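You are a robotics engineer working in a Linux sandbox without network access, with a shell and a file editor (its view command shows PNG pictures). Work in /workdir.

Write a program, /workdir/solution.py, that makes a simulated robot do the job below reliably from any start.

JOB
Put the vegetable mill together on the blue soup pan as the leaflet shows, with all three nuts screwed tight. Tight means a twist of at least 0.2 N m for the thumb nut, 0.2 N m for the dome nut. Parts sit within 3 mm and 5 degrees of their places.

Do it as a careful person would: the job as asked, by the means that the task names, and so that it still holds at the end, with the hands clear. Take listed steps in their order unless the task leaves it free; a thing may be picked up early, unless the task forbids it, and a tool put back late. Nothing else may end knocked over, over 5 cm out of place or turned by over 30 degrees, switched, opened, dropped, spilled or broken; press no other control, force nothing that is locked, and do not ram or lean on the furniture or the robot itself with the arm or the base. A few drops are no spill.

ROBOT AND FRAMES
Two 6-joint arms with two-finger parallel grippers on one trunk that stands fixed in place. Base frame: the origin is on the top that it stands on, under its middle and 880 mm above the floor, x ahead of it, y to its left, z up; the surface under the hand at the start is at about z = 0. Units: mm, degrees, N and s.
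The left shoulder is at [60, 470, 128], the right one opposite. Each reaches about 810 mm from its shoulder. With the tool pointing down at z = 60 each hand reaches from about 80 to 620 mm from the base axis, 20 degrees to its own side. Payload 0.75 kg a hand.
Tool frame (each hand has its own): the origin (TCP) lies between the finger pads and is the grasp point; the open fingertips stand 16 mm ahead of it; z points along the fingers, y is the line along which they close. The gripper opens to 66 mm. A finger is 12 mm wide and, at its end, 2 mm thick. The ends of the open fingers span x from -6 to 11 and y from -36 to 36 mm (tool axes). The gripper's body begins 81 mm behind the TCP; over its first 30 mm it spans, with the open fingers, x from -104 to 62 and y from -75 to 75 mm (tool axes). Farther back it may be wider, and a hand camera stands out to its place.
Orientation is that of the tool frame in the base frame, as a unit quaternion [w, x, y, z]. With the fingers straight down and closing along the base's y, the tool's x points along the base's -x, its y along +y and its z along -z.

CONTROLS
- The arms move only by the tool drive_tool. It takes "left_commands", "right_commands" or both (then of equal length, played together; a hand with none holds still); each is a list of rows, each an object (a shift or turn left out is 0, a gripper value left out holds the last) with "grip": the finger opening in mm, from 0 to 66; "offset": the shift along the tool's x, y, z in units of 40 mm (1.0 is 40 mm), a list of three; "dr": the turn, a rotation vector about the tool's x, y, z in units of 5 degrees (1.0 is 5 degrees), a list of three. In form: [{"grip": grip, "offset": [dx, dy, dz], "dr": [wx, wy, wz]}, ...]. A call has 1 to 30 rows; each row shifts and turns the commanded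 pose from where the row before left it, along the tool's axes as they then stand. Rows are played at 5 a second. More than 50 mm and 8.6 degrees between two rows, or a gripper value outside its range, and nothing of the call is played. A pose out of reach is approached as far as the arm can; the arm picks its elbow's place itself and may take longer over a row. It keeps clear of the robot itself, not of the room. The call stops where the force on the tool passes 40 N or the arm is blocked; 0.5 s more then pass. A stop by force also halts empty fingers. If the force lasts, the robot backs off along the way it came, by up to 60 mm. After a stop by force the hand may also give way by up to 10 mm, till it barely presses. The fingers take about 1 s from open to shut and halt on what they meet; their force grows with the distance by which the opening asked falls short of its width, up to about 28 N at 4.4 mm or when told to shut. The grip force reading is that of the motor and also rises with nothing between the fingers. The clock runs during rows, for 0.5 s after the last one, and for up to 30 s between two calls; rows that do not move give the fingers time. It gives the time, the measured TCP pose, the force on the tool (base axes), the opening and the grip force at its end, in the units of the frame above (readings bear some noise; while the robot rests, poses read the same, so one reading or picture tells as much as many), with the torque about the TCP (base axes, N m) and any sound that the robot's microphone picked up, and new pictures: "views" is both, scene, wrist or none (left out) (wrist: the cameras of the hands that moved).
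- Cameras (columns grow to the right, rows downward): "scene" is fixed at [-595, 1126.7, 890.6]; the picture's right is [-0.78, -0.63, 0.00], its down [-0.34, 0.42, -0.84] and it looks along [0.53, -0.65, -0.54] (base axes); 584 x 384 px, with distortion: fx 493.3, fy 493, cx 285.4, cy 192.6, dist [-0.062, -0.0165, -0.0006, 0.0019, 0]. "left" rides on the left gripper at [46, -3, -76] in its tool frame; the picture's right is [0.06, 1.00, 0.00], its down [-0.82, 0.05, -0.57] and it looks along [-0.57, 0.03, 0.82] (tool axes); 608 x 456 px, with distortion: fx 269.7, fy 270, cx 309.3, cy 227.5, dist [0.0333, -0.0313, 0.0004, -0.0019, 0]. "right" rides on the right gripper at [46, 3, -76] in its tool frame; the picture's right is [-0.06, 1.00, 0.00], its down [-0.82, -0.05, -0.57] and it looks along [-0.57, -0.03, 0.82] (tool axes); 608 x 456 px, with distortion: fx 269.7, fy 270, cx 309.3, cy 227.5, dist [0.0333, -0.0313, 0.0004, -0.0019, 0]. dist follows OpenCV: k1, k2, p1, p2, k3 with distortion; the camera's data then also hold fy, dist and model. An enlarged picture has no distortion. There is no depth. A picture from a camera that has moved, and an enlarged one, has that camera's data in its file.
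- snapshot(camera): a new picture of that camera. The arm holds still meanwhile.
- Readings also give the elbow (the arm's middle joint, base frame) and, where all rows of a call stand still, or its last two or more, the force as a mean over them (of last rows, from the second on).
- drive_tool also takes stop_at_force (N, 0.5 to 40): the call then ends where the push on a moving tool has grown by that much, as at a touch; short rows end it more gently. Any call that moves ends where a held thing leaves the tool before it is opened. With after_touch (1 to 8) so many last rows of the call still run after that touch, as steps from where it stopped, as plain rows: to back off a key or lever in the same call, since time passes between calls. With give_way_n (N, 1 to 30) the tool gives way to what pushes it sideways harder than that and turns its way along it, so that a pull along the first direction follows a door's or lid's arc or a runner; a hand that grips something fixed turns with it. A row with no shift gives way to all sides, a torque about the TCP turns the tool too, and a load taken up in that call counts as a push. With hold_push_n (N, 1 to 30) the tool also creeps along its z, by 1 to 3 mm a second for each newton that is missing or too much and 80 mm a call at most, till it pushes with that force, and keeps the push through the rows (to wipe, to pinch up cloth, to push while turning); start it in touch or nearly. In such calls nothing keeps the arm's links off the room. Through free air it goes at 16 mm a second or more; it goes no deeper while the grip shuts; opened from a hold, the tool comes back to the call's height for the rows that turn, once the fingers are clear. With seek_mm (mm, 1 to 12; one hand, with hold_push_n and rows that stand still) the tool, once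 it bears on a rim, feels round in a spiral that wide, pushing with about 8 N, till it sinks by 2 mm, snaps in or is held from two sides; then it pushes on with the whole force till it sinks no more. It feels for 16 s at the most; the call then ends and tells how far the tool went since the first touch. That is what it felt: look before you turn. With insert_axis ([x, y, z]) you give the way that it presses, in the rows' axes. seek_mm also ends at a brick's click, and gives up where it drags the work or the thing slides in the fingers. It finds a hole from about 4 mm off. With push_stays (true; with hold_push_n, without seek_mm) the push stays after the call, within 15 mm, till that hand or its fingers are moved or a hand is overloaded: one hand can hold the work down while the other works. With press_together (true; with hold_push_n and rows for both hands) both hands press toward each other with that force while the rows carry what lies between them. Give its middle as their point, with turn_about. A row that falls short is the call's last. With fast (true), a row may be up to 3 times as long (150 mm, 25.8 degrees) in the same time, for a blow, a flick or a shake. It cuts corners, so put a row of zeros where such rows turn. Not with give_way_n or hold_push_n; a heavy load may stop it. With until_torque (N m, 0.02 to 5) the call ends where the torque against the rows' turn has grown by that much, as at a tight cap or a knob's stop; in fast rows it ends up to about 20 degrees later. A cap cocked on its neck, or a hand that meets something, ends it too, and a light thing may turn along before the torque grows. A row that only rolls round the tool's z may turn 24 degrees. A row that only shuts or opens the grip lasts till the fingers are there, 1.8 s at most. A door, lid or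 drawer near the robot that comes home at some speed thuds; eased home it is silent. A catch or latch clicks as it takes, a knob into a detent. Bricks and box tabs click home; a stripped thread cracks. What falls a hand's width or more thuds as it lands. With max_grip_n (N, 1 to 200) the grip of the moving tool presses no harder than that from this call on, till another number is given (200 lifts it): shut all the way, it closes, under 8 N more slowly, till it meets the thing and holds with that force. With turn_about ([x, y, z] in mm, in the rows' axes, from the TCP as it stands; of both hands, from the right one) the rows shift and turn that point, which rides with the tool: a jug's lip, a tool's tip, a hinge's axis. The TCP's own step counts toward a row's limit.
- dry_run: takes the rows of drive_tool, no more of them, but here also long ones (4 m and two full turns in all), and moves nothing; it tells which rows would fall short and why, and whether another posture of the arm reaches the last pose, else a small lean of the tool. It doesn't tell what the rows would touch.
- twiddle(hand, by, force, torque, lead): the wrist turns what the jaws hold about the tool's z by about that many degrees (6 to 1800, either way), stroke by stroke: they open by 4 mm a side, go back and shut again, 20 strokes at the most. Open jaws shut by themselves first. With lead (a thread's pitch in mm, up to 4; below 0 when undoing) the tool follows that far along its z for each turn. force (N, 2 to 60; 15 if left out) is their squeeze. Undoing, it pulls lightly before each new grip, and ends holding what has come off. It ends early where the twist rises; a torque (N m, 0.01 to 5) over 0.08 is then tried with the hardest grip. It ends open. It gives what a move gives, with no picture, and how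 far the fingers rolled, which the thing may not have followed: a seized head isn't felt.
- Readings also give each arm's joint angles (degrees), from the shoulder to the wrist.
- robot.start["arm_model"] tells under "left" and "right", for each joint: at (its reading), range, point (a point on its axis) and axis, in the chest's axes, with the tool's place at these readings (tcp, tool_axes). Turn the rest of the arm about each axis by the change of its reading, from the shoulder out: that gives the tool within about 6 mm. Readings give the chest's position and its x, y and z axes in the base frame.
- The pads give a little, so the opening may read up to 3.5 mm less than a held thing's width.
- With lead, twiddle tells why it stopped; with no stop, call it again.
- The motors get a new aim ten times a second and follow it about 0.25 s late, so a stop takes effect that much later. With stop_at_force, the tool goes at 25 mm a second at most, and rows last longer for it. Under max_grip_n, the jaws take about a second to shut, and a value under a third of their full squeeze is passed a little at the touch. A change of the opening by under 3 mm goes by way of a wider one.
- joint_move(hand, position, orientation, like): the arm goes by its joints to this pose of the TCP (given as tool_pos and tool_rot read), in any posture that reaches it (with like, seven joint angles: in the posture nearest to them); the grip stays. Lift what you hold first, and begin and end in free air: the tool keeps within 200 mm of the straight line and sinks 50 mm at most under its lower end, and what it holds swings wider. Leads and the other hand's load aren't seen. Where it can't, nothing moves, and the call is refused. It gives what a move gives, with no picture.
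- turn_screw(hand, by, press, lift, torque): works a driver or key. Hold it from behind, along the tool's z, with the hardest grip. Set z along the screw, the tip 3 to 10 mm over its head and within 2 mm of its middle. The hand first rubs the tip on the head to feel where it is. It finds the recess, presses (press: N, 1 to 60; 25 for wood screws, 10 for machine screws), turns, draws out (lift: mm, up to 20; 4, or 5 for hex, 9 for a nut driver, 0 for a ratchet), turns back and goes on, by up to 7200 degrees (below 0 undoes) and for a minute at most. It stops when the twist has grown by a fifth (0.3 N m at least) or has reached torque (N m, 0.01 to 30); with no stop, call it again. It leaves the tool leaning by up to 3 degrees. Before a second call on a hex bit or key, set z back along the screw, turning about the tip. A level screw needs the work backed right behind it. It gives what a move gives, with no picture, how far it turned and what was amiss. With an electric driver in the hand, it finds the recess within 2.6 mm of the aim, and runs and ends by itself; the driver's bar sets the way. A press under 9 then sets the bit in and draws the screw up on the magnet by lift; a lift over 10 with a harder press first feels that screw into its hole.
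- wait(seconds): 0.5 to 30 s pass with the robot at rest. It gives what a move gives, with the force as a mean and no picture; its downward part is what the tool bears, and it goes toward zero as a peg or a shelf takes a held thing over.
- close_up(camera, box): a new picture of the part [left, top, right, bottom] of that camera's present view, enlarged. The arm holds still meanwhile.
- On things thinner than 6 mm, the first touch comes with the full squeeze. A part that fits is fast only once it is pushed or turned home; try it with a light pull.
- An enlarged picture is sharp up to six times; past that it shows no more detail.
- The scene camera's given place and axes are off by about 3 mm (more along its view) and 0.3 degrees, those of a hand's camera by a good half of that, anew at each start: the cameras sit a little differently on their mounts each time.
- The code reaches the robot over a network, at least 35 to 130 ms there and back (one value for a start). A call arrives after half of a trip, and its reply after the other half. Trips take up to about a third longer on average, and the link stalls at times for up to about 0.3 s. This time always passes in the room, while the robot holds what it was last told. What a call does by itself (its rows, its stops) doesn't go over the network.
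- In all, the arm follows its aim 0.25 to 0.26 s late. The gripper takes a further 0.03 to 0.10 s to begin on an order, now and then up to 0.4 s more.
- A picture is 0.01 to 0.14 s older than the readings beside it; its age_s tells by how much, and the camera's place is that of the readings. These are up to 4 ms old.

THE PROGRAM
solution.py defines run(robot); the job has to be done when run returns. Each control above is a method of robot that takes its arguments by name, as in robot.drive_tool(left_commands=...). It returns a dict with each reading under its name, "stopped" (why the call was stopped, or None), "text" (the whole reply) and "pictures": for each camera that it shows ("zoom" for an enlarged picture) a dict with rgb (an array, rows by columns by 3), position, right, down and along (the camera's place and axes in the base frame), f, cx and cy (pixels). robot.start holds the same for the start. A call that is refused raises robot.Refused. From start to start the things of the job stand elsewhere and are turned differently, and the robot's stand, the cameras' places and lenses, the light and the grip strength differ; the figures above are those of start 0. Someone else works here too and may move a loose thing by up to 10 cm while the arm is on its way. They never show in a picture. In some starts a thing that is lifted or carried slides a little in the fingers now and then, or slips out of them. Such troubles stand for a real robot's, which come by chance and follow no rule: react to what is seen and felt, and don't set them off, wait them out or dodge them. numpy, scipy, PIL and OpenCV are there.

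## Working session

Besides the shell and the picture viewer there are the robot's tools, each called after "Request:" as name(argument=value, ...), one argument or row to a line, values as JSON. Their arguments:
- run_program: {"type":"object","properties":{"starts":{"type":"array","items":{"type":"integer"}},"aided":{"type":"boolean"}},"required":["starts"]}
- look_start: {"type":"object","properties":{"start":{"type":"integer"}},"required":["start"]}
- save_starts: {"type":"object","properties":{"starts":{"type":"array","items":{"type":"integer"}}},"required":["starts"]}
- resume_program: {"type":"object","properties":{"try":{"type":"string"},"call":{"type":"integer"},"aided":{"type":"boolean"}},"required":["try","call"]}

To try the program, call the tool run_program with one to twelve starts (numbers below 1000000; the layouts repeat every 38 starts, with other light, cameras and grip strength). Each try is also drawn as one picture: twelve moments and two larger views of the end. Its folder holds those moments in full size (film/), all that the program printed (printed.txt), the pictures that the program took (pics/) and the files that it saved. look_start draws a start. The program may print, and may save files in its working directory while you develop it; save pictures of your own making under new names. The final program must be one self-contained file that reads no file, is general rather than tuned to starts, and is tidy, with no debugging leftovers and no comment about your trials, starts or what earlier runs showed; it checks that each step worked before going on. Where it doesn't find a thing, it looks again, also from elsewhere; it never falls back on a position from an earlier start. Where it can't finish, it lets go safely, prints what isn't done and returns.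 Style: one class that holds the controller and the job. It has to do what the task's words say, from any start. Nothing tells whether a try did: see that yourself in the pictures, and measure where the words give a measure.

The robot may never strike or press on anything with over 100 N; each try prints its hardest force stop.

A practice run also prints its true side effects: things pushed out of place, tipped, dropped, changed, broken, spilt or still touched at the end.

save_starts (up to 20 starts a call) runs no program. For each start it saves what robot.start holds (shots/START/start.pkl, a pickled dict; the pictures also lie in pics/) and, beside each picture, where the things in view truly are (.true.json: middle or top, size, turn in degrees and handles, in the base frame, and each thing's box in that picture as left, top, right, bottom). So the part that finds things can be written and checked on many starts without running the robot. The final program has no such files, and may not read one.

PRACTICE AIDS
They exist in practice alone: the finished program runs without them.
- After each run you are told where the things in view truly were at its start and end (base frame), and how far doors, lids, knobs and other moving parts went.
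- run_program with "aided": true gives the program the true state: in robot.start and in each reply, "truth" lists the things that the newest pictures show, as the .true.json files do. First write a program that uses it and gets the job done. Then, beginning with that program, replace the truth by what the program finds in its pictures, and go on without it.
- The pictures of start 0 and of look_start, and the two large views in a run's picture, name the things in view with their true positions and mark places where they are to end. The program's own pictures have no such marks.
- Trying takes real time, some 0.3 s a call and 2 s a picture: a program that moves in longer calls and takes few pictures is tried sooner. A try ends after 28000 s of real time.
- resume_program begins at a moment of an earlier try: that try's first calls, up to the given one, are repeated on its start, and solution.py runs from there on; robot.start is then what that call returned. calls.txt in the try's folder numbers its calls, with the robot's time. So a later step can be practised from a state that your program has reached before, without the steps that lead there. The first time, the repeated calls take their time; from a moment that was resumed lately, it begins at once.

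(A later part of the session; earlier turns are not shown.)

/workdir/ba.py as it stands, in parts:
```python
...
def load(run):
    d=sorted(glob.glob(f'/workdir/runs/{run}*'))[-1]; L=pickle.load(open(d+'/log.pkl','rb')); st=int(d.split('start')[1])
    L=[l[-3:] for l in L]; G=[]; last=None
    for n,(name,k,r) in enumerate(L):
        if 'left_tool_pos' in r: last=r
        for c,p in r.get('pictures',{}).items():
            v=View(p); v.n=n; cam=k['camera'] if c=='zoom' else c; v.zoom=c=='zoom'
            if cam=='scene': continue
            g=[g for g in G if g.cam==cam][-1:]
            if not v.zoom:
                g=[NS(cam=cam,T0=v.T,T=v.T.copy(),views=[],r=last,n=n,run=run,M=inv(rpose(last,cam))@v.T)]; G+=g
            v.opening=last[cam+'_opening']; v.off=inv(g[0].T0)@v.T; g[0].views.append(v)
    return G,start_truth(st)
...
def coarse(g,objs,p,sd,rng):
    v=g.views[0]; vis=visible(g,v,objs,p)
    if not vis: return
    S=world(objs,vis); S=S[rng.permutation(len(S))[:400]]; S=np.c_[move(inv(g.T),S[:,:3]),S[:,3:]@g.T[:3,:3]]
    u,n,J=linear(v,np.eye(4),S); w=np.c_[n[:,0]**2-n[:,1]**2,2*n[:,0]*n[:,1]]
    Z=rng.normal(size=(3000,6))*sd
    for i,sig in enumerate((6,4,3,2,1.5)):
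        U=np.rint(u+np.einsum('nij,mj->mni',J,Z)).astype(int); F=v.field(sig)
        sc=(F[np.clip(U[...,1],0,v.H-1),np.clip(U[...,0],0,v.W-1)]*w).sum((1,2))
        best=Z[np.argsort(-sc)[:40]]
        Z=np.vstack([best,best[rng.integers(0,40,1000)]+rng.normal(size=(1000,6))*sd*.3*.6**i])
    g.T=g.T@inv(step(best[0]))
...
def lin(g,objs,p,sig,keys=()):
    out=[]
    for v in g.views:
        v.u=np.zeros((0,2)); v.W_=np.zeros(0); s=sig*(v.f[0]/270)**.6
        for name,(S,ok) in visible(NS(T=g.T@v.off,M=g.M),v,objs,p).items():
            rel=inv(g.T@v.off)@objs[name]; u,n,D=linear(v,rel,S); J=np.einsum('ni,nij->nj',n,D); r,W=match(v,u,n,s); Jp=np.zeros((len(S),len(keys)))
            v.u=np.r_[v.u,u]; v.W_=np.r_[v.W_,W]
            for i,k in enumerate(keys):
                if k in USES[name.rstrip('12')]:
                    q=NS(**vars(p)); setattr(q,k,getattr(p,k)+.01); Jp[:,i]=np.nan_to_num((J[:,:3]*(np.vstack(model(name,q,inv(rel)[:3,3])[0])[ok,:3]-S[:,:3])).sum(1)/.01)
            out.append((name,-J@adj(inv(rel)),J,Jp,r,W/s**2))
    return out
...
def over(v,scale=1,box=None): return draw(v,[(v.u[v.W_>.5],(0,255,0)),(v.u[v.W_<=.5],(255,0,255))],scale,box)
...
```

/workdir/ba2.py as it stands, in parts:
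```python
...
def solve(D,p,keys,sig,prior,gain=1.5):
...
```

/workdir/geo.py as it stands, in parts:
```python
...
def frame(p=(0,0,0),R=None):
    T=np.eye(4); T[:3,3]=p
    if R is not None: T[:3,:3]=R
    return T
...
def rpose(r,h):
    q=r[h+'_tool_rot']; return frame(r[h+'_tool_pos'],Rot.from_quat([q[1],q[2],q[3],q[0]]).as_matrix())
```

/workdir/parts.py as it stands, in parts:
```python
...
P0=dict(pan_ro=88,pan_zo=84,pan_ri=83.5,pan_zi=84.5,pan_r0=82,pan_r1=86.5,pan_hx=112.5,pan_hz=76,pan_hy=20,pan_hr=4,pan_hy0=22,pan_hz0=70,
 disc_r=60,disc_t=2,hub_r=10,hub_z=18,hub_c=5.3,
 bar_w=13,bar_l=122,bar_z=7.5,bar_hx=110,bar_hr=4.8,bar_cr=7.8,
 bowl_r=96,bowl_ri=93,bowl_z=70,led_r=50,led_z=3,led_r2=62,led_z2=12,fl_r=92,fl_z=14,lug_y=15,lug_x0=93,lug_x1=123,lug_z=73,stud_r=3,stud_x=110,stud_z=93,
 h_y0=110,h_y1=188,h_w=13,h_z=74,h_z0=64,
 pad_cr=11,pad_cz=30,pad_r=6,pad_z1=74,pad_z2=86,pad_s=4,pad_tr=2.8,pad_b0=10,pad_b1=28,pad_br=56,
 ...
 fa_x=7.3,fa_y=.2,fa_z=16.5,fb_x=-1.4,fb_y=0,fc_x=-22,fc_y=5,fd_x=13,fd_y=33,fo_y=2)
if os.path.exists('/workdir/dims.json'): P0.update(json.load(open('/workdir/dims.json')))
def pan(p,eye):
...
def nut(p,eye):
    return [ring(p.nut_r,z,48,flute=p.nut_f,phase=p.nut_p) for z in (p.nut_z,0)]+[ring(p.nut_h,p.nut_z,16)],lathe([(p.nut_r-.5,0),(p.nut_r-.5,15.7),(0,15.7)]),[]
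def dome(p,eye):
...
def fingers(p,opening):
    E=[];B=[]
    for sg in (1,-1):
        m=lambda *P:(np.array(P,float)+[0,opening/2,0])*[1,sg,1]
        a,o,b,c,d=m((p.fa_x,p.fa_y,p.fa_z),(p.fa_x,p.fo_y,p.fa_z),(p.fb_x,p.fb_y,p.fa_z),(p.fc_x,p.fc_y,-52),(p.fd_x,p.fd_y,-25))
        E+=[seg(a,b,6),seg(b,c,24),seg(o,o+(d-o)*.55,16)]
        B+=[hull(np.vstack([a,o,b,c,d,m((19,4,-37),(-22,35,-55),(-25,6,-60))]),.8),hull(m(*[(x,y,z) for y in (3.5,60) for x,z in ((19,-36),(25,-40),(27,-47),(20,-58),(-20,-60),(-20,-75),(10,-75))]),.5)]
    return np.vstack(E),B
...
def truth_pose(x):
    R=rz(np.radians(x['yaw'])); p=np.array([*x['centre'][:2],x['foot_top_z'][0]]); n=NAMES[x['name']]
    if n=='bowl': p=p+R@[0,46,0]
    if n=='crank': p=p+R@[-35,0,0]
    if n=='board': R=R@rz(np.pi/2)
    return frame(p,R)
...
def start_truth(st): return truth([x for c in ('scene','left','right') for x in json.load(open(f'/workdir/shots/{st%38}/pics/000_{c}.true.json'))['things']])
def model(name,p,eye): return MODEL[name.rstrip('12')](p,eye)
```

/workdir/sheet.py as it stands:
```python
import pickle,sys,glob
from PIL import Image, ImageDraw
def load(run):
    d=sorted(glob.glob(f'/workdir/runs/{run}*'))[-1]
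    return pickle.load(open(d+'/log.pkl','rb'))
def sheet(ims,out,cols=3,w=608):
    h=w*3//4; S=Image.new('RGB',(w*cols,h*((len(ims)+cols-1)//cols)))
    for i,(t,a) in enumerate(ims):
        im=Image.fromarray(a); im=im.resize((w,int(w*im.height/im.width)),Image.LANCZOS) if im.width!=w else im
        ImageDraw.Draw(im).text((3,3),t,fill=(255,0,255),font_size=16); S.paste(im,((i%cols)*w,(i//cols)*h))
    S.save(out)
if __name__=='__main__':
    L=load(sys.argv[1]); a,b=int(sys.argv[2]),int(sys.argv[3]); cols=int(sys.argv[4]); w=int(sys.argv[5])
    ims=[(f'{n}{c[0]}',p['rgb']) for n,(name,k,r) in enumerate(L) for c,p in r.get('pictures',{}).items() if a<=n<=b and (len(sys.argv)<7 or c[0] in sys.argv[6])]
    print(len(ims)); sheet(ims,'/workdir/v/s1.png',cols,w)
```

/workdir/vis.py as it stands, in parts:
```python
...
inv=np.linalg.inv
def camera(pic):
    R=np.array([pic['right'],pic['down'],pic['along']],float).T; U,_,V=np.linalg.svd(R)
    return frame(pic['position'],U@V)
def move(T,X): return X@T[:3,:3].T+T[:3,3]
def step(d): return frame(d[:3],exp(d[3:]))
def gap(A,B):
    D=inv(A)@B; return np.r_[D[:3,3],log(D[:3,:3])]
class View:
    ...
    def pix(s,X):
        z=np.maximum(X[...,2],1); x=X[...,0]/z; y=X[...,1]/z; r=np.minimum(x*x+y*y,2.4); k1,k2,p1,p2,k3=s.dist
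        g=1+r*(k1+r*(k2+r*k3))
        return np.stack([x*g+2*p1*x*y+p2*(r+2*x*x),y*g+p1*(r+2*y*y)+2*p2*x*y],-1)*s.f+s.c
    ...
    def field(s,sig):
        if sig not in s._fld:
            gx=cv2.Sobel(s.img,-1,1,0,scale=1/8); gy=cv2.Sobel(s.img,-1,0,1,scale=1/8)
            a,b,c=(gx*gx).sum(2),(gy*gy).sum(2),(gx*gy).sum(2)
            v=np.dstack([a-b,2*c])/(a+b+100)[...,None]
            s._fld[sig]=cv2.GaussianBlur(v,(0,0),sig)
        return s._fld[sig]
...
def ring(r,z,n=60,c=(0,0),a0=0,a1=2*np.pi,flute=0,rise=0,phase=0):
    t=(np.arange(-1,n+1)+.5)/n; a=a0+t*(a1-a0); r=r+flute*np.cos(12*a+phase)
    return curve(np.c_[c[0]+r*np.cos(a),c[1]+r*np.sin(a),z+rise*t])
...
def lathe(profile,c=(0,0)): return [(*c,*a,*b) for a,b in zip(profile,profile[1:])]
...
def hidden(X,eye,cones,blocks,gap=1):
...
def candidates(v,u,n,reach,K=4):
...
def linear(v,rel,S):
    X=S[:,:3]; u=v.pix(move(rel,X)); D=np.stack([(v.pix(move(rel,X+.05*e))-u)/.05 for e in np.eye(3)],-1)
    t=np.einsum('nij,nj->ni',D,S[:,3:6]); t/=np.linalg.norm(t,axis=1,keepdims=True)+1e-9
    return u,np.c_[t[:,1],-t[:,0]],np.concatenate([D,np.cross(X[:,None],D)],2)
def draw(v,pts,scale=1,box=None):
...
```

View /workdir/v/s1.png

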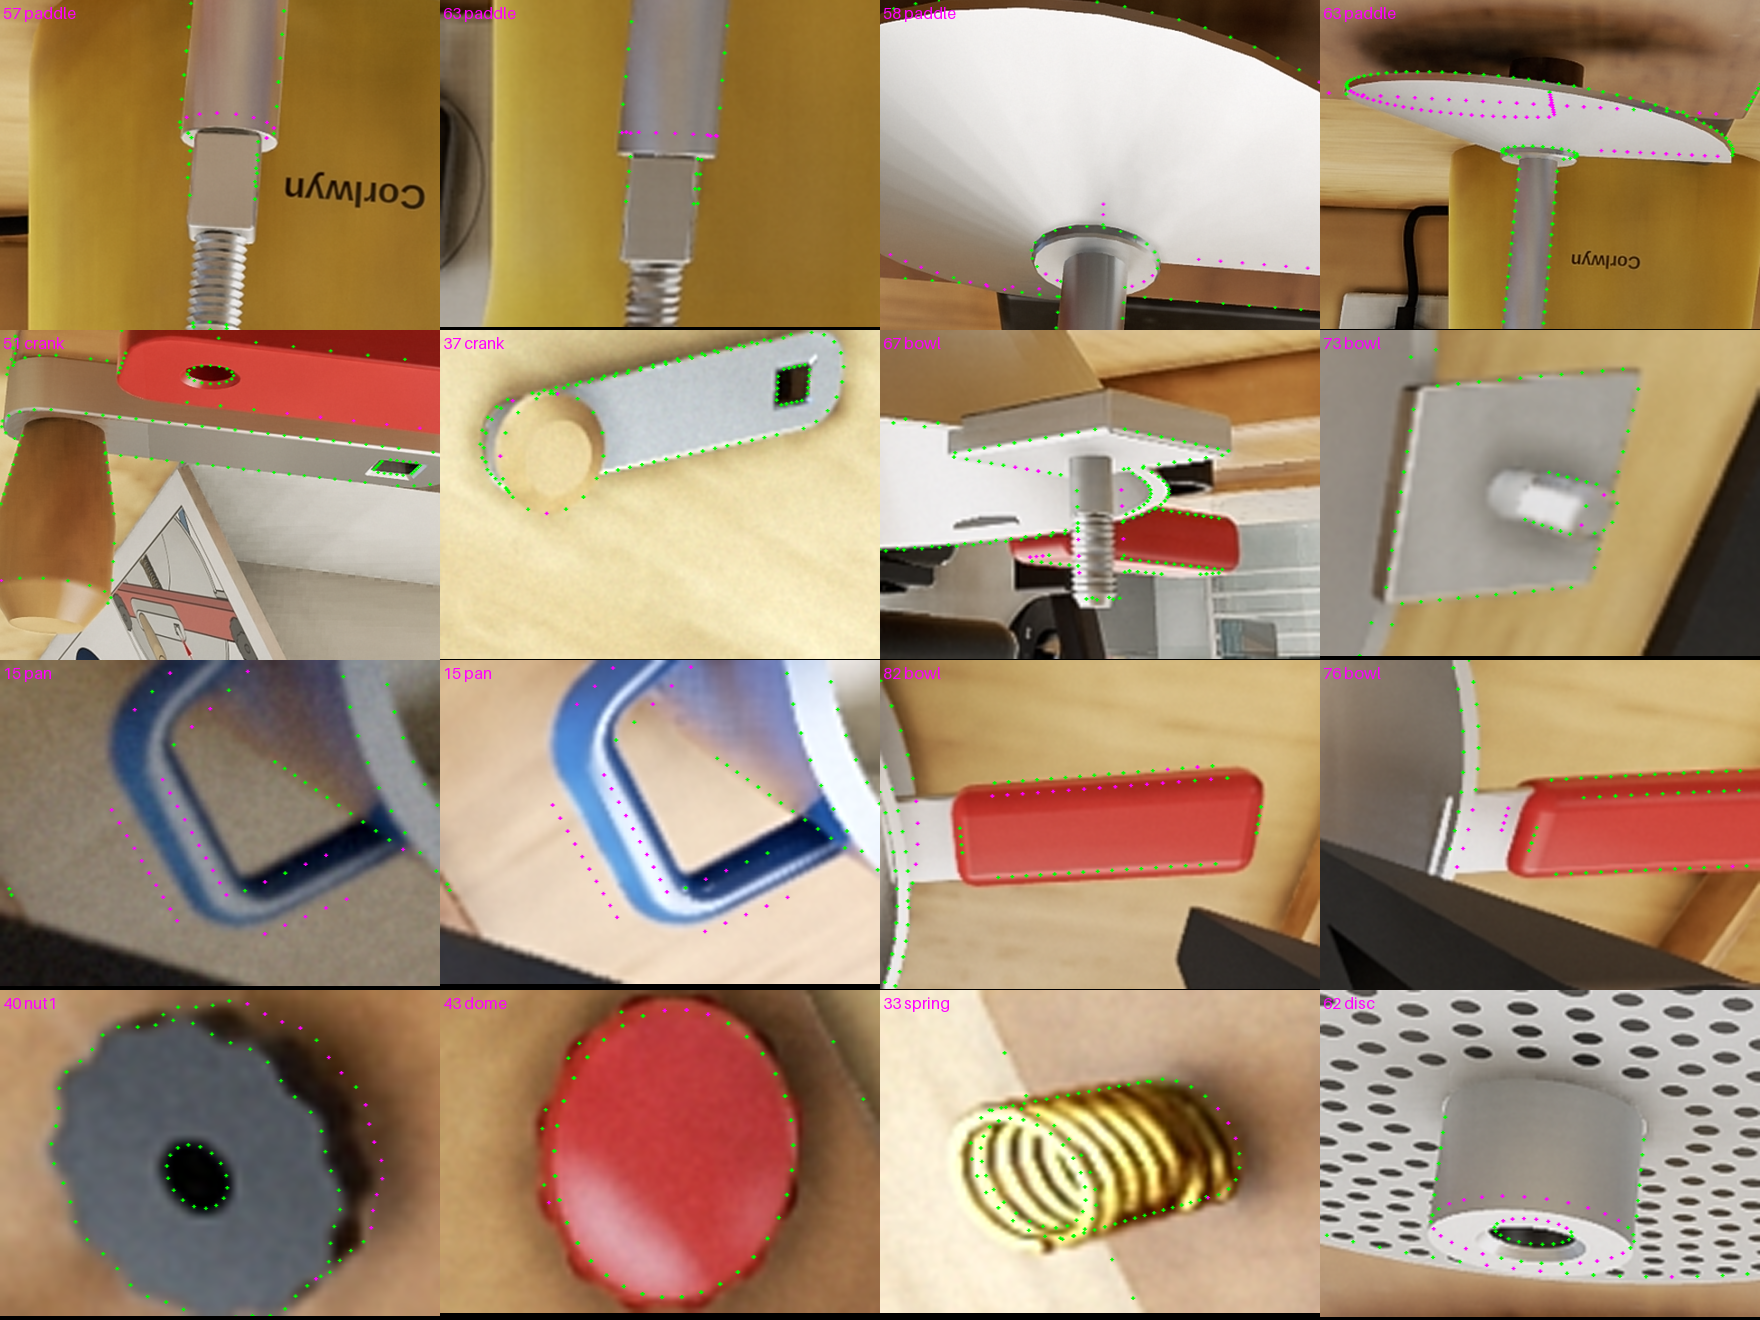

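```bash
cd /workdir; cat > armfit.py <<'E'
from ba import *
from scipy.optimize import least_squares
def grav(h,q):
    # unit gravity torques: forearm-and-hand weights
    T,J=fk(h,q,True); return J[2]/500
def pred(h,q,M,x,opt):
    T,J=fk(h,q,True)
    dq=x[:6].copy()
    if 'sag' in opt:
        s1=np.sin(q[1]+CR); s2=np.sin(q[1]+q[2])
        dq[1]+=x[12]*J[2,1]/-500; dq[2]+=x[13]*J[2,2]/-300; dq[4]+=x[14]*J[2,4]/-200; dq[3]+=x[15]*J[2,3]/-200
    if 'gain' in opt: dq+=x[16:22]*(q-np.radians([0,10,80,0,90,0]))
    T=fk(h,q+dq)
    if 'base' in opt: T=frame(SH[h])@step(x[22:28])@frame(-SH[h])@T
    if 'hand' in opt: T=T@step(x[28:34])
    return T@M@step(x[6:12])
SD=np.r_[[.04]*6,[1.7]*3,[.003]*3,[.03]*4,[.01]*6,[3]*3,[.01]*3,[2]*3,[.02]*3]
def fit(G,h,opt):
    G=[g for g in G if g.cam==h and g.n>0]; Q=[ik(h,g.T0@inv(g.M)) for g in G]
    Ls=[np.linalg.cholesky(inv(inv(g.H)*9+np.diag([.3]*3+[.001]*3)**2)).T for g in G]
    f=lambda x: np.concatenate([L@gap(g.T,pred(h,q,g.M,x,opt)) for g,q,L in zip(G,Q,Ls)]+[x/SD])
    r=least_squares(f,np.zeros(34),x_scale=SD,loss='soft_l1',f_scale=2)
    E=np.array([np.r_[(g.T[:3,3]-P[:3,3]),np.degrees(log(g.T[:3,:3]@P[:3,:3].T))] for g,q in zip(G,Q) for P in [pred(h,q,g.M,r.x,opt)]])
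    return r,E,G,Q
if __name__=='__main__':
    D,p=pickle.load(open('ba1.pkl','rb'))
    for G,objs,_ in D[:3]:
        for h in ('left','right'):
            if sum(g.cam==h for g in G)<5: continue
            for opt in ('','sag','sag gain','sag base','sag hand','sag gain base hand'):
                r,E,_,_=fit(G,h,opt); print(G[0].run,h,f'{opt:20}',round(r.cost),1.48*np.median(np.abs(E),0),np.degrees(r.x[:6]),np.degrees(r.x[12:16]))
E
python3 armfit.py
```

```text
009_start0 left                      111 [0.9  0.84 1.07 0.12 0.07 0.17] [ 0.26 -0.74  0.92 -1.16 -1.21 -1.07] [0. 0. 0. 0.]
009_start0 left sag                  102 [1.21 0.59 0.69 0.12 0.1  0.17] [ 0.24 -1.17  0.21 -1.13 -0.99 -1.1 ] [0.41 0.61 1.33 1.63]
009_start0 left sag gain             58 [0.74 0.43 0.66 0.13 0.12 0.19] [ 0.45 -0.67  0.46 -1.13 -0.82 -1.18] [-0.23  0.19  1.49  0.82]
009_start0 left sag base             34 [0.44 0.66 0.53 0.08 0.08 0.16] [ 0.24 -0.29  0.11 -1.11 -1.03 -1.11] [-0.06  0.17  0.39  0.13]
009_start0 left sag hand             101 [1.21 0.58 0.69 0.12 0.1  0.17] [ 0.24 -1.16  0.23 -1.13 -1.03 -0.88] [0.41 0.63 1.39 1.64]
009_start0 left sag gain base hand   27 [0.37 0.46 0.58 0.08 0.1  0.1 ] [ 0.21 -0.29  0.16 -1.08 -0.84 -0.96] [-0.22  0.02  0.72  0.06]
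009_start0 right                      66 [0.96 0.88 0.74 0.11 0.16 0.11] [-0.28 -0.2   0.69  1.74 -1.35  2.39] [0. 0. 0. 0.]
009_start0 right sag                  59 [1.17 0.83 0.99 0.08 0.24 0.11] [-0.3  -0.77  0.87  1.77 -1.34  2.37] [ 0.48 -0.13  0.28  1.17]
009_start0 right sag gain             54 [1.1  0.67 1.02 0.08 0.22 0.13] [-0.57 -0.4   1.32  1.78 -1.47  2.37] [-0.07 -0.41  0.71  0.7 ]
009_start0 right sag base             28 [0.43 0.49 0.34 0.1  0.09 0.11] [-0.6   0.5   0.18  1.99 -1.36  2.03] [-0.05 -0.15  0.72  0.08]
009_start0 right sag hand             55 [1.06 0.78 0.89 0.1  0.23 0.11] [-0.3  -0.78  0.85  1.78 -1.24  1.91] [ 0.49 -0.2   0.4   1.23]
009_start0 right sag gain base hand   23 [0.5  0.63 0.32 0.08 0.08 0.09] [-0.47  0.68  0.22  2.02 -1.4   1.66] [-0.27 -0.24  0.94  0.24]
009_start38 left                      63 [1.48 0.86 1.04 0.09 0.1  0.2 ] [ 0.34 -0.73  0.94 -1.16 -1.24 -0.64] [0. 0. 0. 0.]
009_start38 left sag                  57 [2.05 0.64 0.89 0.16 0.16 0.2 ] [ 0.3  -1.34  0.67 -1.1  -0.88 -0.69] [0.57 0.04 1.09 0.74]
009_start38 left sag gain             34 [1.34 0.39 0.81 0.17 0.11 0.18] [ 0.5  -0.99  0.6  -1.11 -0.61 -0.77] [ 0.07 -0.11  1.39  0.33]
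009_start38 left sag base             21 [0.67 0.35 0.68 0.09 0.18 0.21] [ 0.24 -0.5  -0.02 -1.1  -0.81 -0.78] [0.08 0.15 0.66 0.14]
009_start38 left sag hand             57 [2.07 0.7  0.88 0.16 0.16 0.2 ] [ 0.3  -1.27  0.75 -1.11 -1.05 -0.55] [0.52 0.1  1.08 0.74]
009_start38 left sag gain base hand   18 [0.52 0.33 0.79 0.07 0.19 0.17] [ 0.21 -0.73 -0.14 -1.08 -0.43 -0.7 ] [ 0.14 -0.02  0.76  0.1 ]
009_start38 right                      35 [1.22 0.98 0.57 0.02 0.17 0.11] [-0.17 -0.34  0.63  1.69 -1.27  2.45] [0. 0. 0. 0.]
009_start38 right sag                  33 [1.14 0.87 0.64 0.04 0.23 0.1 ] [-0.2  -0.73  0.54  1.73 -1.32  2.41] [ 0.36  0.17 -0.04  0.61]
009_start38 right sag gain             27 [1.15 0.48 0.71 0.05 0.22 0.11] [-0.66 -0.25  1.35  1.75 -1.41  2.41] [-0.36 -0.49  0.51  0.25]
009_start38 right sag base             16 [0.64 0.45 0.36 0.08 0.13 0.03] [-0.6   0.73 -0.16  1.92 -1.38  1.99] [-0.21  0.14  0.06  0.03]
009_start38 right sag hand             30 [1.24 1.02 0.66 0.06 0.22 0.09] [-0.21 -0.78  0.54  1.75 -1.3   1.97] [0.4  0.16 0.17 0.64]
009_start38 right sag gain base hand   13 [0.51 0.6  0.19 0.07 0.1  0.08] [-0.81  0.43  0.72  1.95 -1.45  1.63] [-0.21 -0.43  0.52 -0.02]
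011_start1 left                      367 [5.47 4.79 2.53 0.45 0.34 0.29] [ 1.6  -0.25 -0.42 -3.23  1.57  0.58] [0. 0. 0. 0.]
011_start1 left sag                  325 [2.78 4.96 1.77 0.32 0.26 0.28] [ 1.67  0.92 -3.41 -3.4   1.78  0.74] [-1.17  2.61 -0.31  0.42]
011_start1 left sag gain             202 [2.62 2.05 1.25 0.41 0.34 0.3 ] [ 1.1  -0.12  0.63 -3.03  1.02  0.37] [-0.1  -0.33  0.16  0.83]
011_start1 left sag base             89 [0.9  0.73 1.71 0.19 0.2  0.13] [ 0.74 -0.31  0.16 -3.26  1.06 -0.17] [-0.4   0.45  0.48  0.73]
011_start1 left sag hand             324 [2.74 4.9  1.71 0.32 0.24 0.28] [ 1.67  0.93 -3.37 -3.4   1.76  0.6 ] [-1.17  2.59 -0.3   0.41]
011_start1 left sag gain base hand   75 [1.35 0.71 1.64 0.2  0.18 0.17] [ 0.52 -0.38  0.59 -3.14  0.99 -0.25] [ 0.07 -0.02  0.95 -0.14]
```

```bash
cd /workdir; python3 - <<'E'
from armfit import *
import sheet
D,p=pickle.load(open('ba1.pkl','rb'))
for G,objs,_ in D:
  for h in ('left','right'):
    if sum(g.cam==h for g in G)<5: continue
    r,E,GG,Q=fit(G,h,'sag base'); print(r.x[22:25],np.degrees(r.x[25:28]),'mount',r.x[6:9],np.degrees(r.x[9:12]))
for g,e in zip(GG,E): print(g.n,e)
ims=[]
for g in G:
    if g.n in (55,61):
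        lin(g,objs,p,.8); ims+=[(str(v.n),over(v)) for v in g.views]
sheet.sheet(ims[:2]+ims[2:3]+ims[4:],'v/s1.png',3,608)
E
```

```text
[-2.3   1.66  1.5 ] [-0.01  0.13  0.02] mount [-0.73  0.03 -0.44] [0.21 0.06 0.04]
[-4.38 -2.14 -1.46] [-0.07 -0.47 -0.04] mount [3.06 0.38 0.86] [-0.22  0.02  0.01]
[-1.92  2.03  1.95] [-0.03  0.18  0.01] mount [ 0.26  0.7  -0.32] [-0.07  0.1   0.06]
[-5.33 -1.95  0.65] [ 0.02 -0.49 -0.04] mount [-0.41 -0.14 -0.44] [ 0.04 -0.15 -0.08]
[7.87 2.83 7.23] [0.02 0.12 0.05] mount [-1.27 -2.   -0.53] [-0.08 -0.05 -0.03]
50 [-0.13 -0.64  1.31  0.35 -0.15  0.06]
55 [ 0.55 -0.16  0.48  0.02  0.28  0.03]
61 [-2.49 -0.44  1.08 -0.07 -0.11 -0.03]
66 [ 2.84  4.66 -1.16 -0.03  0.02  0.09]
70 [ 0.3  -0.55 -0.51  0.16  0.02  0.  ]
73 [-0.61  0.22  0.57 -0.07 -0.02 -0.13]
76 [-0.03 -0.16  1.32  0.01  0.06 -0.2 ]
79 [-0.05  0.15 -0.27 -0.13 -0.01 -0.09]
82 [ 2.04  0.49  0.22  0.08  0.45 -0.56]
84 [ 3.98  2.25 -2.57 -0.37  0.18  0.56]
85 [ 1.    0.85 -2.88 -0.44  0.14 -0.04]
86 [ 1.37  0.24 -2.34 -0.26  0.25  0.06]
88 [ 0.46 -8.88  1.15  0.8   0.33  2.24]
```

View /workdir/v/s1.png

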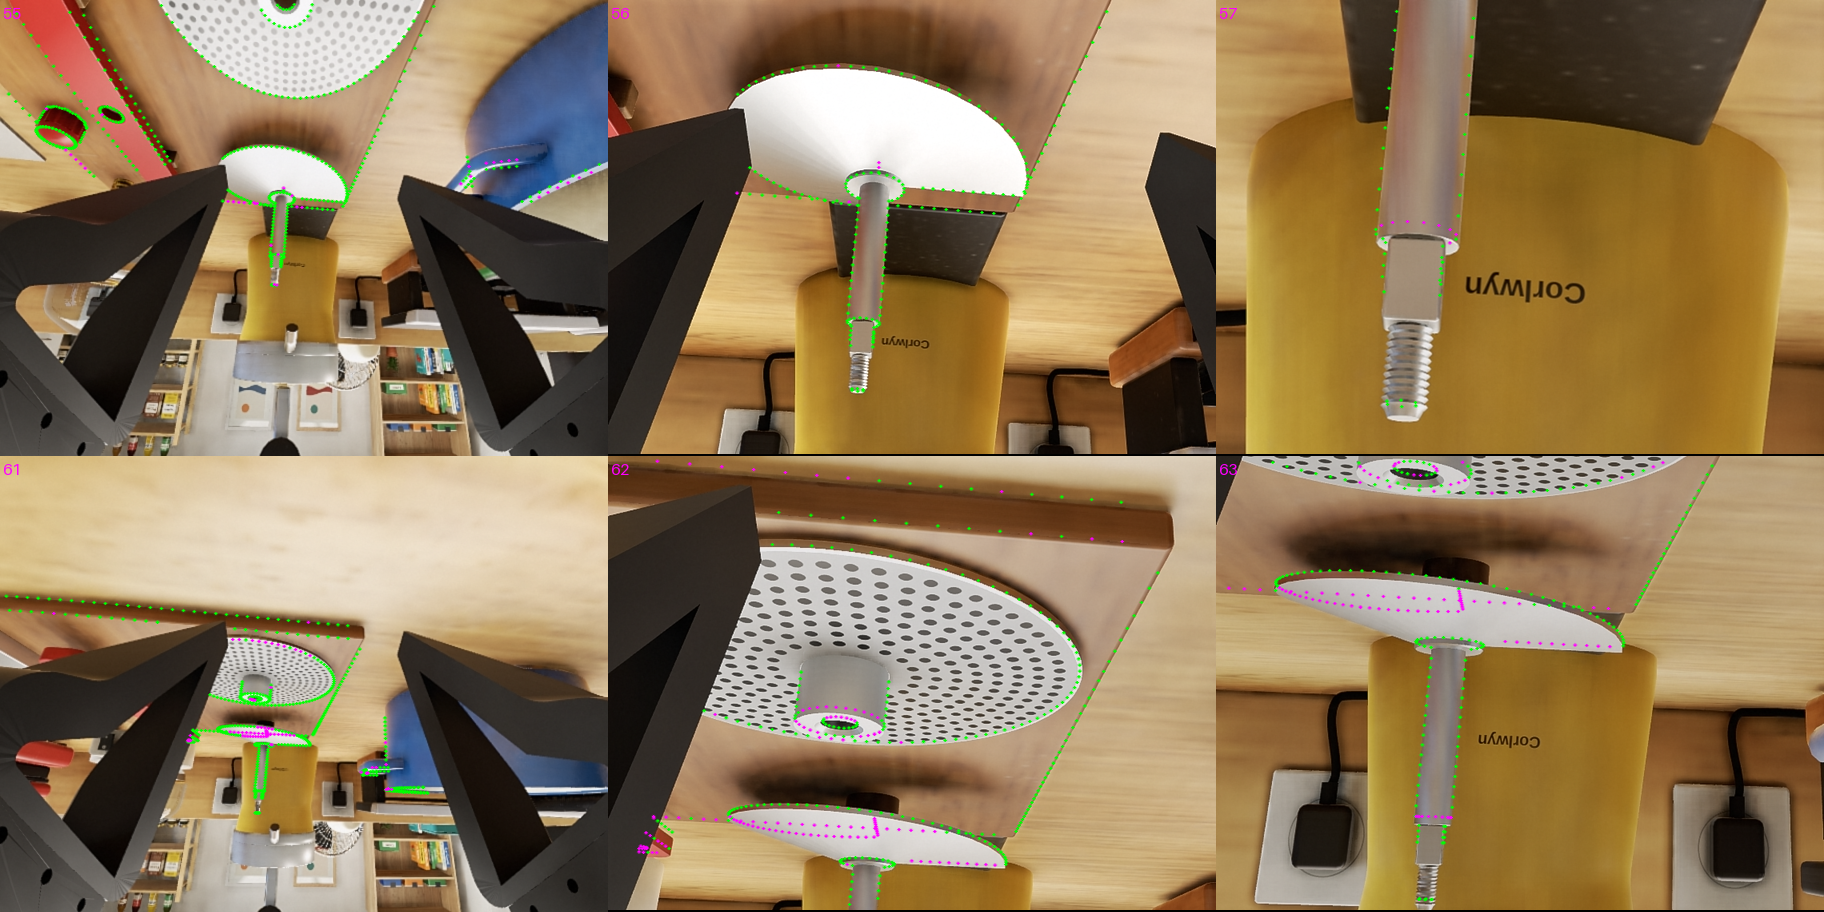

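```bash
cd /workdir; python3 - <<'E'
import json,pickle
from parts import *
D,p=pickle.load(open('ba1.pkl','rb')); d={k:round(float(v),1) for k,v in vars(p).items()}
d.update(stud_r=2.8,stud_x=108,stud_z=94,pan_hr=4,pan_hx=111,pan_hz=72,pan_hy=19,pan_hy0=21,pan_hz0=69,pad_z1=78.5,pad_z2=89,pad_s=3.9,pad_tr=2.8,pad_b0=3.5,pad_b1=24.5,pad_br=56,pad_cz=25,
 disc_t=3,nut_f=.4,nut_p=3.14,nut_r=13,nut_z0=5,dome_f=.4,dome_r=12.6,dome_r1=12.3,dome_z1=16,dome_r2=11,dome_z2=19.5,spr_r=9,spr_ri=7.2,spr_z=39,h_w=12,h_y0=112,h_y1=186,h_z=72,h_z0=62,bowl_z=70,pan_zo=85,pan_zi=85,cr_x0=-12,cr_x1=78,cr_k=66.5,cr_z1=31)
json.dump(d,open('dims.json','w'))
s=open('parts.py').read()
s=s.replace("for z in (p.nut_z,0)]+[ring(p.nut_h,p.nut_z,16)],lathe([(p.nut_r-.5,0),","for z in (p.nut_z,p.nut_z0)]+[ring(p.nut_h,p.nut_z,16)],lathe([(p.nut_r-.5,p.nut_z0),")
s=s.replace("R@[0,46,0]","R@[0,44.3,0]").replace("R@[-35,0,0]","R@[-33.3,0,0]")
open('parts.py','w').write(s)
E
cat > est.py <<'E'
from parts import *
rad=np.radians; deg=np.degrees
P=NS(**P0)
SLACK=rad([.08,.1,.1,.15,.15,.15])
ARM_SD=np.r_[[.04]*6,[6]*3,[.004]*3,[.008]*4,SLACK,[1.7]*3,[.003]*3]
THINGS=['pan','bowl','board','disc','paddle','spring','bar','nut1','nut2','crank','dome']
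def spread(*a): return np.r_[a[:3],rad(a[3:])]
def fit_edges(v,rel,C,edges,rng):
    """best local step of rel under prior C"""
    w,V=np.linalg.eigh(C); L=V*np.sqrt(np.maximum(w,1e-12)); z=np.zeros(6)
    def lin(z):
        T=rel@step(L@z); S=edges(T)
        if len(S)<8: return None
        u,n,D=linear(v,T,S); return u,n,D@L,np.hypot(.6,.2*v.f[0]/move(T,S[:,:3])[:,2])
    def climb(score,scales,n0):
        Z=np.vstack([z,rng.normal(size=(n0,6))*1.2]); k=1
        for i,sc in enumerate(scales):
            best=Z[np.argsort(-score(Z,sc)+.01*(Z*Z).sum(1))[:30]]
            step_=rng.normal(size=(500,6))@shrink(sc).T
            Z=np.vstack([best,best[rng.integers(0,30,500)]+step_])
        return best[0]
    r=lin(z)
    if r is None: return None
    u,n,D,tol=r; k=rng.permutation(len(u))[:220]; G=np.einsum('nij,nik->jk',D,D)/len(u); wide=np.sqrt(np.trace(G))
    shrink=lambda sc: np.linalg.cholesky(inv(np.eye(6)*4+G*4/sc**2))
    if wide>4:
        o=np.c_[n[k,0]**2-n[k,1]**2,2*n[k,0]*n[k,1]]
        def score(Z,sc):
            U=np.rint(u[k]+np.einsum('nij,mj->mni',D[k],Z)).astype(int)
            return (v.field(sc)[np.clip(U[...,1],0,v.H-1),np.clip(U[...,0],0,v.W-1)]*o).sum(2).mean(1)*sc*2
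        z=climb(score,[s for s in (8,6,6,4,4,3,3,2,2) if s<max(wide/1.5,2.1)],int(np.clip(wide*200,600,5000)))
        r=lin(z)
        if r is None: return None
        u,n,D,tol=r; k=rng.permutation(len(u))[:220]
    reach=int(np.clip(2.5*wide,4,9)+tol.mean()); off,pk=candidates(v,u[k],n[k],reach,5); pk=pk**2/(pk**2+64); J=np.einsum('ni,nij->nj',n[k],D[k]); z0=z
    grid=np.arange(-reach-3,reach+3.1,.25); t=tol.mean()
    def score(Z,sc):
        tab=(pk[...,None]*np.exp(-(off[...,None]-grid)**2/2/sc**2)).max(1)
        return tab[np.arange(len(k)),np.clip(np.rint(((Z-z0)@J.T-grid[0])*4).astype(int),0,len(grid)-1)].mean(1)
    if wide>4:
        Z0=z0+rng.normal(size=(1200,6))@shrink(6).T
    else: Z0=rng.normal(size=(1200,6))*1.2
    Z=np.vstack([z,Z0])
    for sc in np.array([2,1.6,1.3,1,1,1])*t:
        best=Z[np.argsort(-score(Z,sc)+.01*(Z*Z).sum(1))[:30]]
        Z=np.vstack([best,best[rng.integers(0,30,400)]+rng.normal(size=(400,6))@shrink(sc*1.5).T])
    z=best[0]; r=lin(z); z0=z
    if r is None: return None
    u,n,D,tol=r; off,pk=candidates(v,u,n,int(3*t+2)); pk=pk**2/(pk**2+64); J=np.einsum('ni,nij->nj',n,D)
    for i in range(8):
        e=off-(J@(z-z0))[:,None]; w=pk*np.exp(-(e/tol[:,None])**2/2); hit=w.max(1); w=w/(w.sum(1,keepdims=True)+.15); W=w.sum(1)
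        res=(w*e).sum(1)/(W+1e-9); W=W/tol**2*2*min(1,3/np.sqrt(len(W)))
        H=(J.T*W)@J; b=(J.T*W)@res
        if i<7: z=z+np.linalg.solve(H+np.eye(6),b-z)*1.3
    Li=inv(L)
    return NS(step=L@z,H=Li.T@H@Li,b=Li.T@(b+H@z),quality=hit.mean(),count=len(u),sigma=np.linalg.norm(z),u=u+D@(z-z0),hit=hit,wide=wide)
class Est:
    def init_est(s,start):
        s.ix={}; n=0
        for k in ['left','right']+THINGS:
            m=len(ARM_SD) if k in SH else 6; s.ix[k]=np.arange(n,n+m); n+=m
        s.x=np.zeros(n); s.P=np.zeros((n,n)); s.thing={}; s.rng=np.random.default_rng(0); s.mount={}; s.q={}
        for h in SH:
            s.P[s.ix[h],s.ix[h]]=ARM_SD**2; s.x[s.ix[h][12:16]]=rad([0,.15,.5,.2])
            s.mount[h]=inv(rpose(start,h))@camera(start['pictures'][h]); s.q[h]=ik(h,rpose(start,h))
    def moved(s,h,q):
        d=np.abs(q-s.q[h]).sum(); s.q[h]=q
        k=s.ix[h][16:22]; f=np.exp(-d/.6-min(.08,d*8))
        s.x[k]*=f; s.P[k]*=f; s.P[:,k]*=f; s.P[k,k]+=(1-f*f)*SLACK**2
    def tool(s,h,q=None,x=None):
        q=s.q[h] if q is None else q; a=(s.x if x is None else x)[s.ix[h]]
        dq=a[:6]+a[16:22]; dq[1:5]-=a[12:16]*fk(h,q,True)[1][2,1:5]/[500,300,200,200]
        return frame(SH[h])@step(a[6:12])@frame(-SH[h])@fk(h,q+dq)
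    def reading(s,h,T):
        R=T
        for i in range(4): R=R@inv(s.tool(h,ik(h,R)))@T
        return R
    def eye(s,h,x=None):
        x=s.x if x is None else x
        return s.tool(h,x=x)@s.mount[h]@step(x[s.ix[h][22:]])
    def pose(s,name,x=None):
        x=s.x if x is None else x
        if name is None: return np.eye(4)
        if name in SH: return s.tool(name,x=x)
        t=s.thing[name]; return s.pose(t.on,x)@t.pose@step(x[s.ix[name]])
    def chain(s,name): return [] if name is None else [name] if name in SH else [name]+s.chain(s.thing[name].on)
    def put(s,name,on,pose,sd):
        k=s.ix[name]; s.thing[name]=NS(on=on,pose=pose); s.x[k]=0; s.P[k]=0; s.P[:,k]=0; s.P[k,k]=spread(*sd)**2
    def loosen(s,name,sd):
        k=s.ix[name]; s.P[k,k]+=spread(*sd)**2
    def shape(s,name,h,eye):
        if name in SH:
            E,B=fingers(P,s.r[name+'_opening']); return [E],[],B
        return model(name,P,eye)
    def edges(s,v,name):
        cam=s.eye(v.hand); others=[]
        for m in [*s.thing,v.hand]:
            if m!=name:
                T=inv(s.pose(m))@cam; _,C,B=s.shape(m,v.hand,T[:3,3])
                others.append((T if m==v.hand or v.hand in s.chain(m) else None,inv(s.pose(m))@s.pose(name),C,[b+[0,0,0,1.2] for b in B] if m==v.hand else B))
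        def at(rel):
            eye=inv(rel)[:3,3]; E,C,B=s.shape(name,v.hand,eye); S=np.vstack(E); X=move(rel,S[:,:3]); u=v.pix(X)
            S=S[np.isfinite(u).all(1)&(X[:,2]>20)&(u>4).all(1)&(u<[v.W-5,v.H-5]).all(1)]
            if name not in SH and len(S): S=S[~hidden(S[:,:3],eye,C,B)]
            for A,T,C,B in others:
                T=T if A is None else A@rel
                if len(S): S=S[~hidden(move(T,S[:,:3]),move(T,eye),C,B)]
            return S
        return at
    def view(s,h,pic):
        v=View(pic); v.hand=h; v.fits={}; s.moved(h,ik(h,v.T@inv(s.mount[h]))); return v
    def fit(s,v,name,need=.35,keep=True):
        h=v.hand; f=lambda x: inv(s.eye(h,x))@s.pose(name,x); rel=f(s.x); A=np.zeros((6,len(s.x)))
        for i in np.unique(np.concatenate([s.ix[k] for k in s.chain(name)+[h]])):
            x=s.x.copy(); x[i]+=1e-4; A[:,i]=gap(rel,f(x))*1e4
        C=A@s.P@A.T; R=np.diag(spread(.12,.12,.12,.05,.05,.1)**2)
        r=fit_edges(v,rel,C+R,s.edges(v,name),s.rng); v.fits[name]=r
        if r is None: return None
        r.ok=r.quality>need and r.sigma<5
        if r.ok:
            F=inv(np.eye(6)+r.H@R); K=s.P@A.T@inv(np.eye(6)+F@r.H@C)
            s.x+=K@F@r.b
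            if keep: s.P-=K@F@r.H@A@s.P; s.P=(s.P+s.P.T)/2
        return r
def overlay(v,scale=1,box=None):
    F=[r for r in v.fits.values() if r]
    return draw(v,[(r.u[r.hit>.3],(0,255,0) if r.ok else (255,255,0)) for r in F]+[(r.u[r.hit<=.3],(255,0,255)) for r in F],scale,box)
E
cat > t_est.py <<'E'
from est import *
import sheet,sys,time
np.set_printoptions(precision=2,suppress=True,linewidth=200)
run=sys.argv[1]; L=[l[-3:] for l in sheet.load(run)]; e=Est(); e.init_est(L[0][2])
for n,O in start_truth(int(run.split('start')[1])).items(): e.put(n,None,O,(.5,.5,.3,.1,.1,.5))
ims=[]; seen=set()
for n,(name,k,r) in enumerate(L):
    if 'left_tool_pos' in r: e.r=r
    for c,p in r.get('pictures',{}).items():
        h=k['camera'] if c=='zoom' else c
        if h=='scene': continue
        t=time.time(); v=e.view(h,p); T0=e.eye(h)
        order=sorted(THINGS,key=lambda m:-len(e.edges(v,m)(inv(T0)@e.pose(m))))
        if h not in seen: e.fit(v,order[0],keep=False); seen.add(h)
        for m in order: e.fit(v,m)
        if n in eval(sys.argv[2]): ims.append((str(n),overlay(v)))
        if n in eval(sys.argv[3]): print(n,h[0],gap(T0,e.eye(h))*[1,1,1,57,57,57],' '.join(f'{m}:{r.quality:.2f}/{r.sigma:.1f}' for m,r in v.fits.items() if r),round(time.time()-t,1))
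for h in SH: print(h,deg(e.x[e.ix[h]][:6]),e.x[e.ix[h]][6:9],e.x[e.ix[h]][22:25])
sheet.sheet(ims,'v/s1.png',3)
E
OMP_NUM_THREADS=1 python3 t_est.py 011_start1 "(0,55,57,61,62)" "range(100)"
```

```text
0 r [10.52 -1.7  -1.46 -1.27  0.39  2.18] bar:0.75/0.7 disc:0.80/2.0 board:0.52/2.4 dome:0.60/1.0 spring:0.46/1.1 crank:0.87/0.6 pan:0.60/2.2 paddle:0.96/2.0 0.7
0 l [ 5.25 11.35 -3.39  3.74 -0.47 -0.27] pan:0.71/0.4 board:0.55/2.1 disc:0.75/4.8 crank:0.70/4.0 bar:0.76/3.3 bowl:0.81/2.5 dome:0.64/1.0 paddle:0.56/2.9 0.7
50 l [-4.37 -0.09 -6.58 -0.28 -0.54 -0.27] disc:0.71/2.8 crank:0.73/2.7 board:0.53/1.1 bar:0.70/1.2 nut1:0.65/0.7 paddle:0.90/4.7 0.5
51 l [-0.17 -0.67 -0.21  0.24 -0.01 -0.03] crank:0.65/2.8 bar:0.67/0.8 board:0.36/1.5 0.3
55 l [ 0.1   1.94 -2.24 -0.15 -0.44 -0.79] paddle:0.76/1.7 dome:0.57/3.5 bar:0.74/5.5 disc:0.75/3.6 board:0.77/3.0 pan:0.53/2.3 0.3
56 l [-0.14 -0.48 -0.21  0.02 -0.02  0.08] paddle:0.72/3.8 board:0.72/2.7 0.3
57 l [-0.12 -0.76 -0.17  0.04 -0.04  0.08] paddle:0.81/2.8 0.3
58 l [ 0.04 -0.14  0.19 -0.01 -0.05  0.08] paddle:0.69/1.8 board:0.66/2.2 0.3
61 l [-1.83  2.49 -0.76 -0.26 -0.13 -0.08] paddle:0.64/2.7 pan:0.62/1.4 disc:0.72/3.0 board:0.63/2.5 0.3
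62 l [-0.11 -1.47  0.89 -0.03  0.02  0.16] disc:0.72/4.8 paddle:0.58/1.1 board:0.64/2.0 0.3
63 l [ 0.05 -0.47  0.11 -0.01  0.02  0.01] paddle:0.64/2.0 disc:0.68/1.4 board:0.57/2.4 0.3
66 l [ 0.42 -1.57 -1.56  0.57 -0.05 -0.23] bowl:0.68/2.6 0.3
67 l [-0.08 -0.55  0.02 -0.06 -0.06 -0.02] bowl:0.60/2.4 0.2
70 l [-3.24 -4.08 -1.38 -0.12  0.02  0.42] bowl:0.79/3.8 pan:0.49/3.1 0.3
73 l [-0.1  -1.19 -1.65  0.14 -0.13  0.26] bowl:0.76/2.8 0.2
76 l [-0.32 -0.28 -1.46  0.07 -0.08  0.31] bowl:0.78/3.2 pan:0.77/2.3 0.3
79 l [-0.27 -1.62 -0.45 -0.32  0.08  0.04] bowl:0.78/2.1 pan:0.61/3.0 bar:0.72/0.7 crank:0.74/0.8 paddle:0.60/0.3 nut1:0.60/0.7 nut2:0.51/0.7 board:0.61/2.9 dome:0.53/3.2 spring:0.52/1.3 0.3
82 l [-0.41 -0.06 -0.23  0.09 -0.04  0.16] bowl:0.78/1.6 0.3
84 l [ 0.85 -0.47  0.69  0.29  0.14 -0.04] crank:0.50/1.7 board:0.32/4.0 disc:0.54/1.8 nut1:0.20/0.8 pan:0.71/6.8 nut2:0.22/1.5 bar:0.59/3.6 dome:0.24/0.3 0.3
85 l [-0.45 -0.09  0.7  -0.15 -0.03  0.01] crank:0.67/2.5 pan:0.80/2.4 board:0.62/0.7 nut1:0.79/2.6 nut2:0.79/0.9 bar:0.71/1.1 disc:0.86/2.4 0.3
86 l [ 0.23 -0.14  0.34  0.05  0.02 -0.02] pan:0.79/1.3 nut1:0.81/1.4 crank:0.67/0.9 board:0.66/0.8 bar:0.52/1.2 0.3
87 l [0.01 0.05 0.13 0.01 0.   0.02] pan:0.80/0.8 0.3
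88 l [0.03 0.02 0.08 0.03 0.02 0.01] pan:0.78/0.8 0.3
left [ 0.93 -0.62  0.1  -3.31  1.01 -0.04] [6.56 2.83 4.5 ] [-1.06  0.28 -2.62]
right [ 0.79  0.14 -0.5  -0.11 -1.66  2.37] [-1.22  1.99 -0.05] [ 0.52 -0.28  0.04]
```

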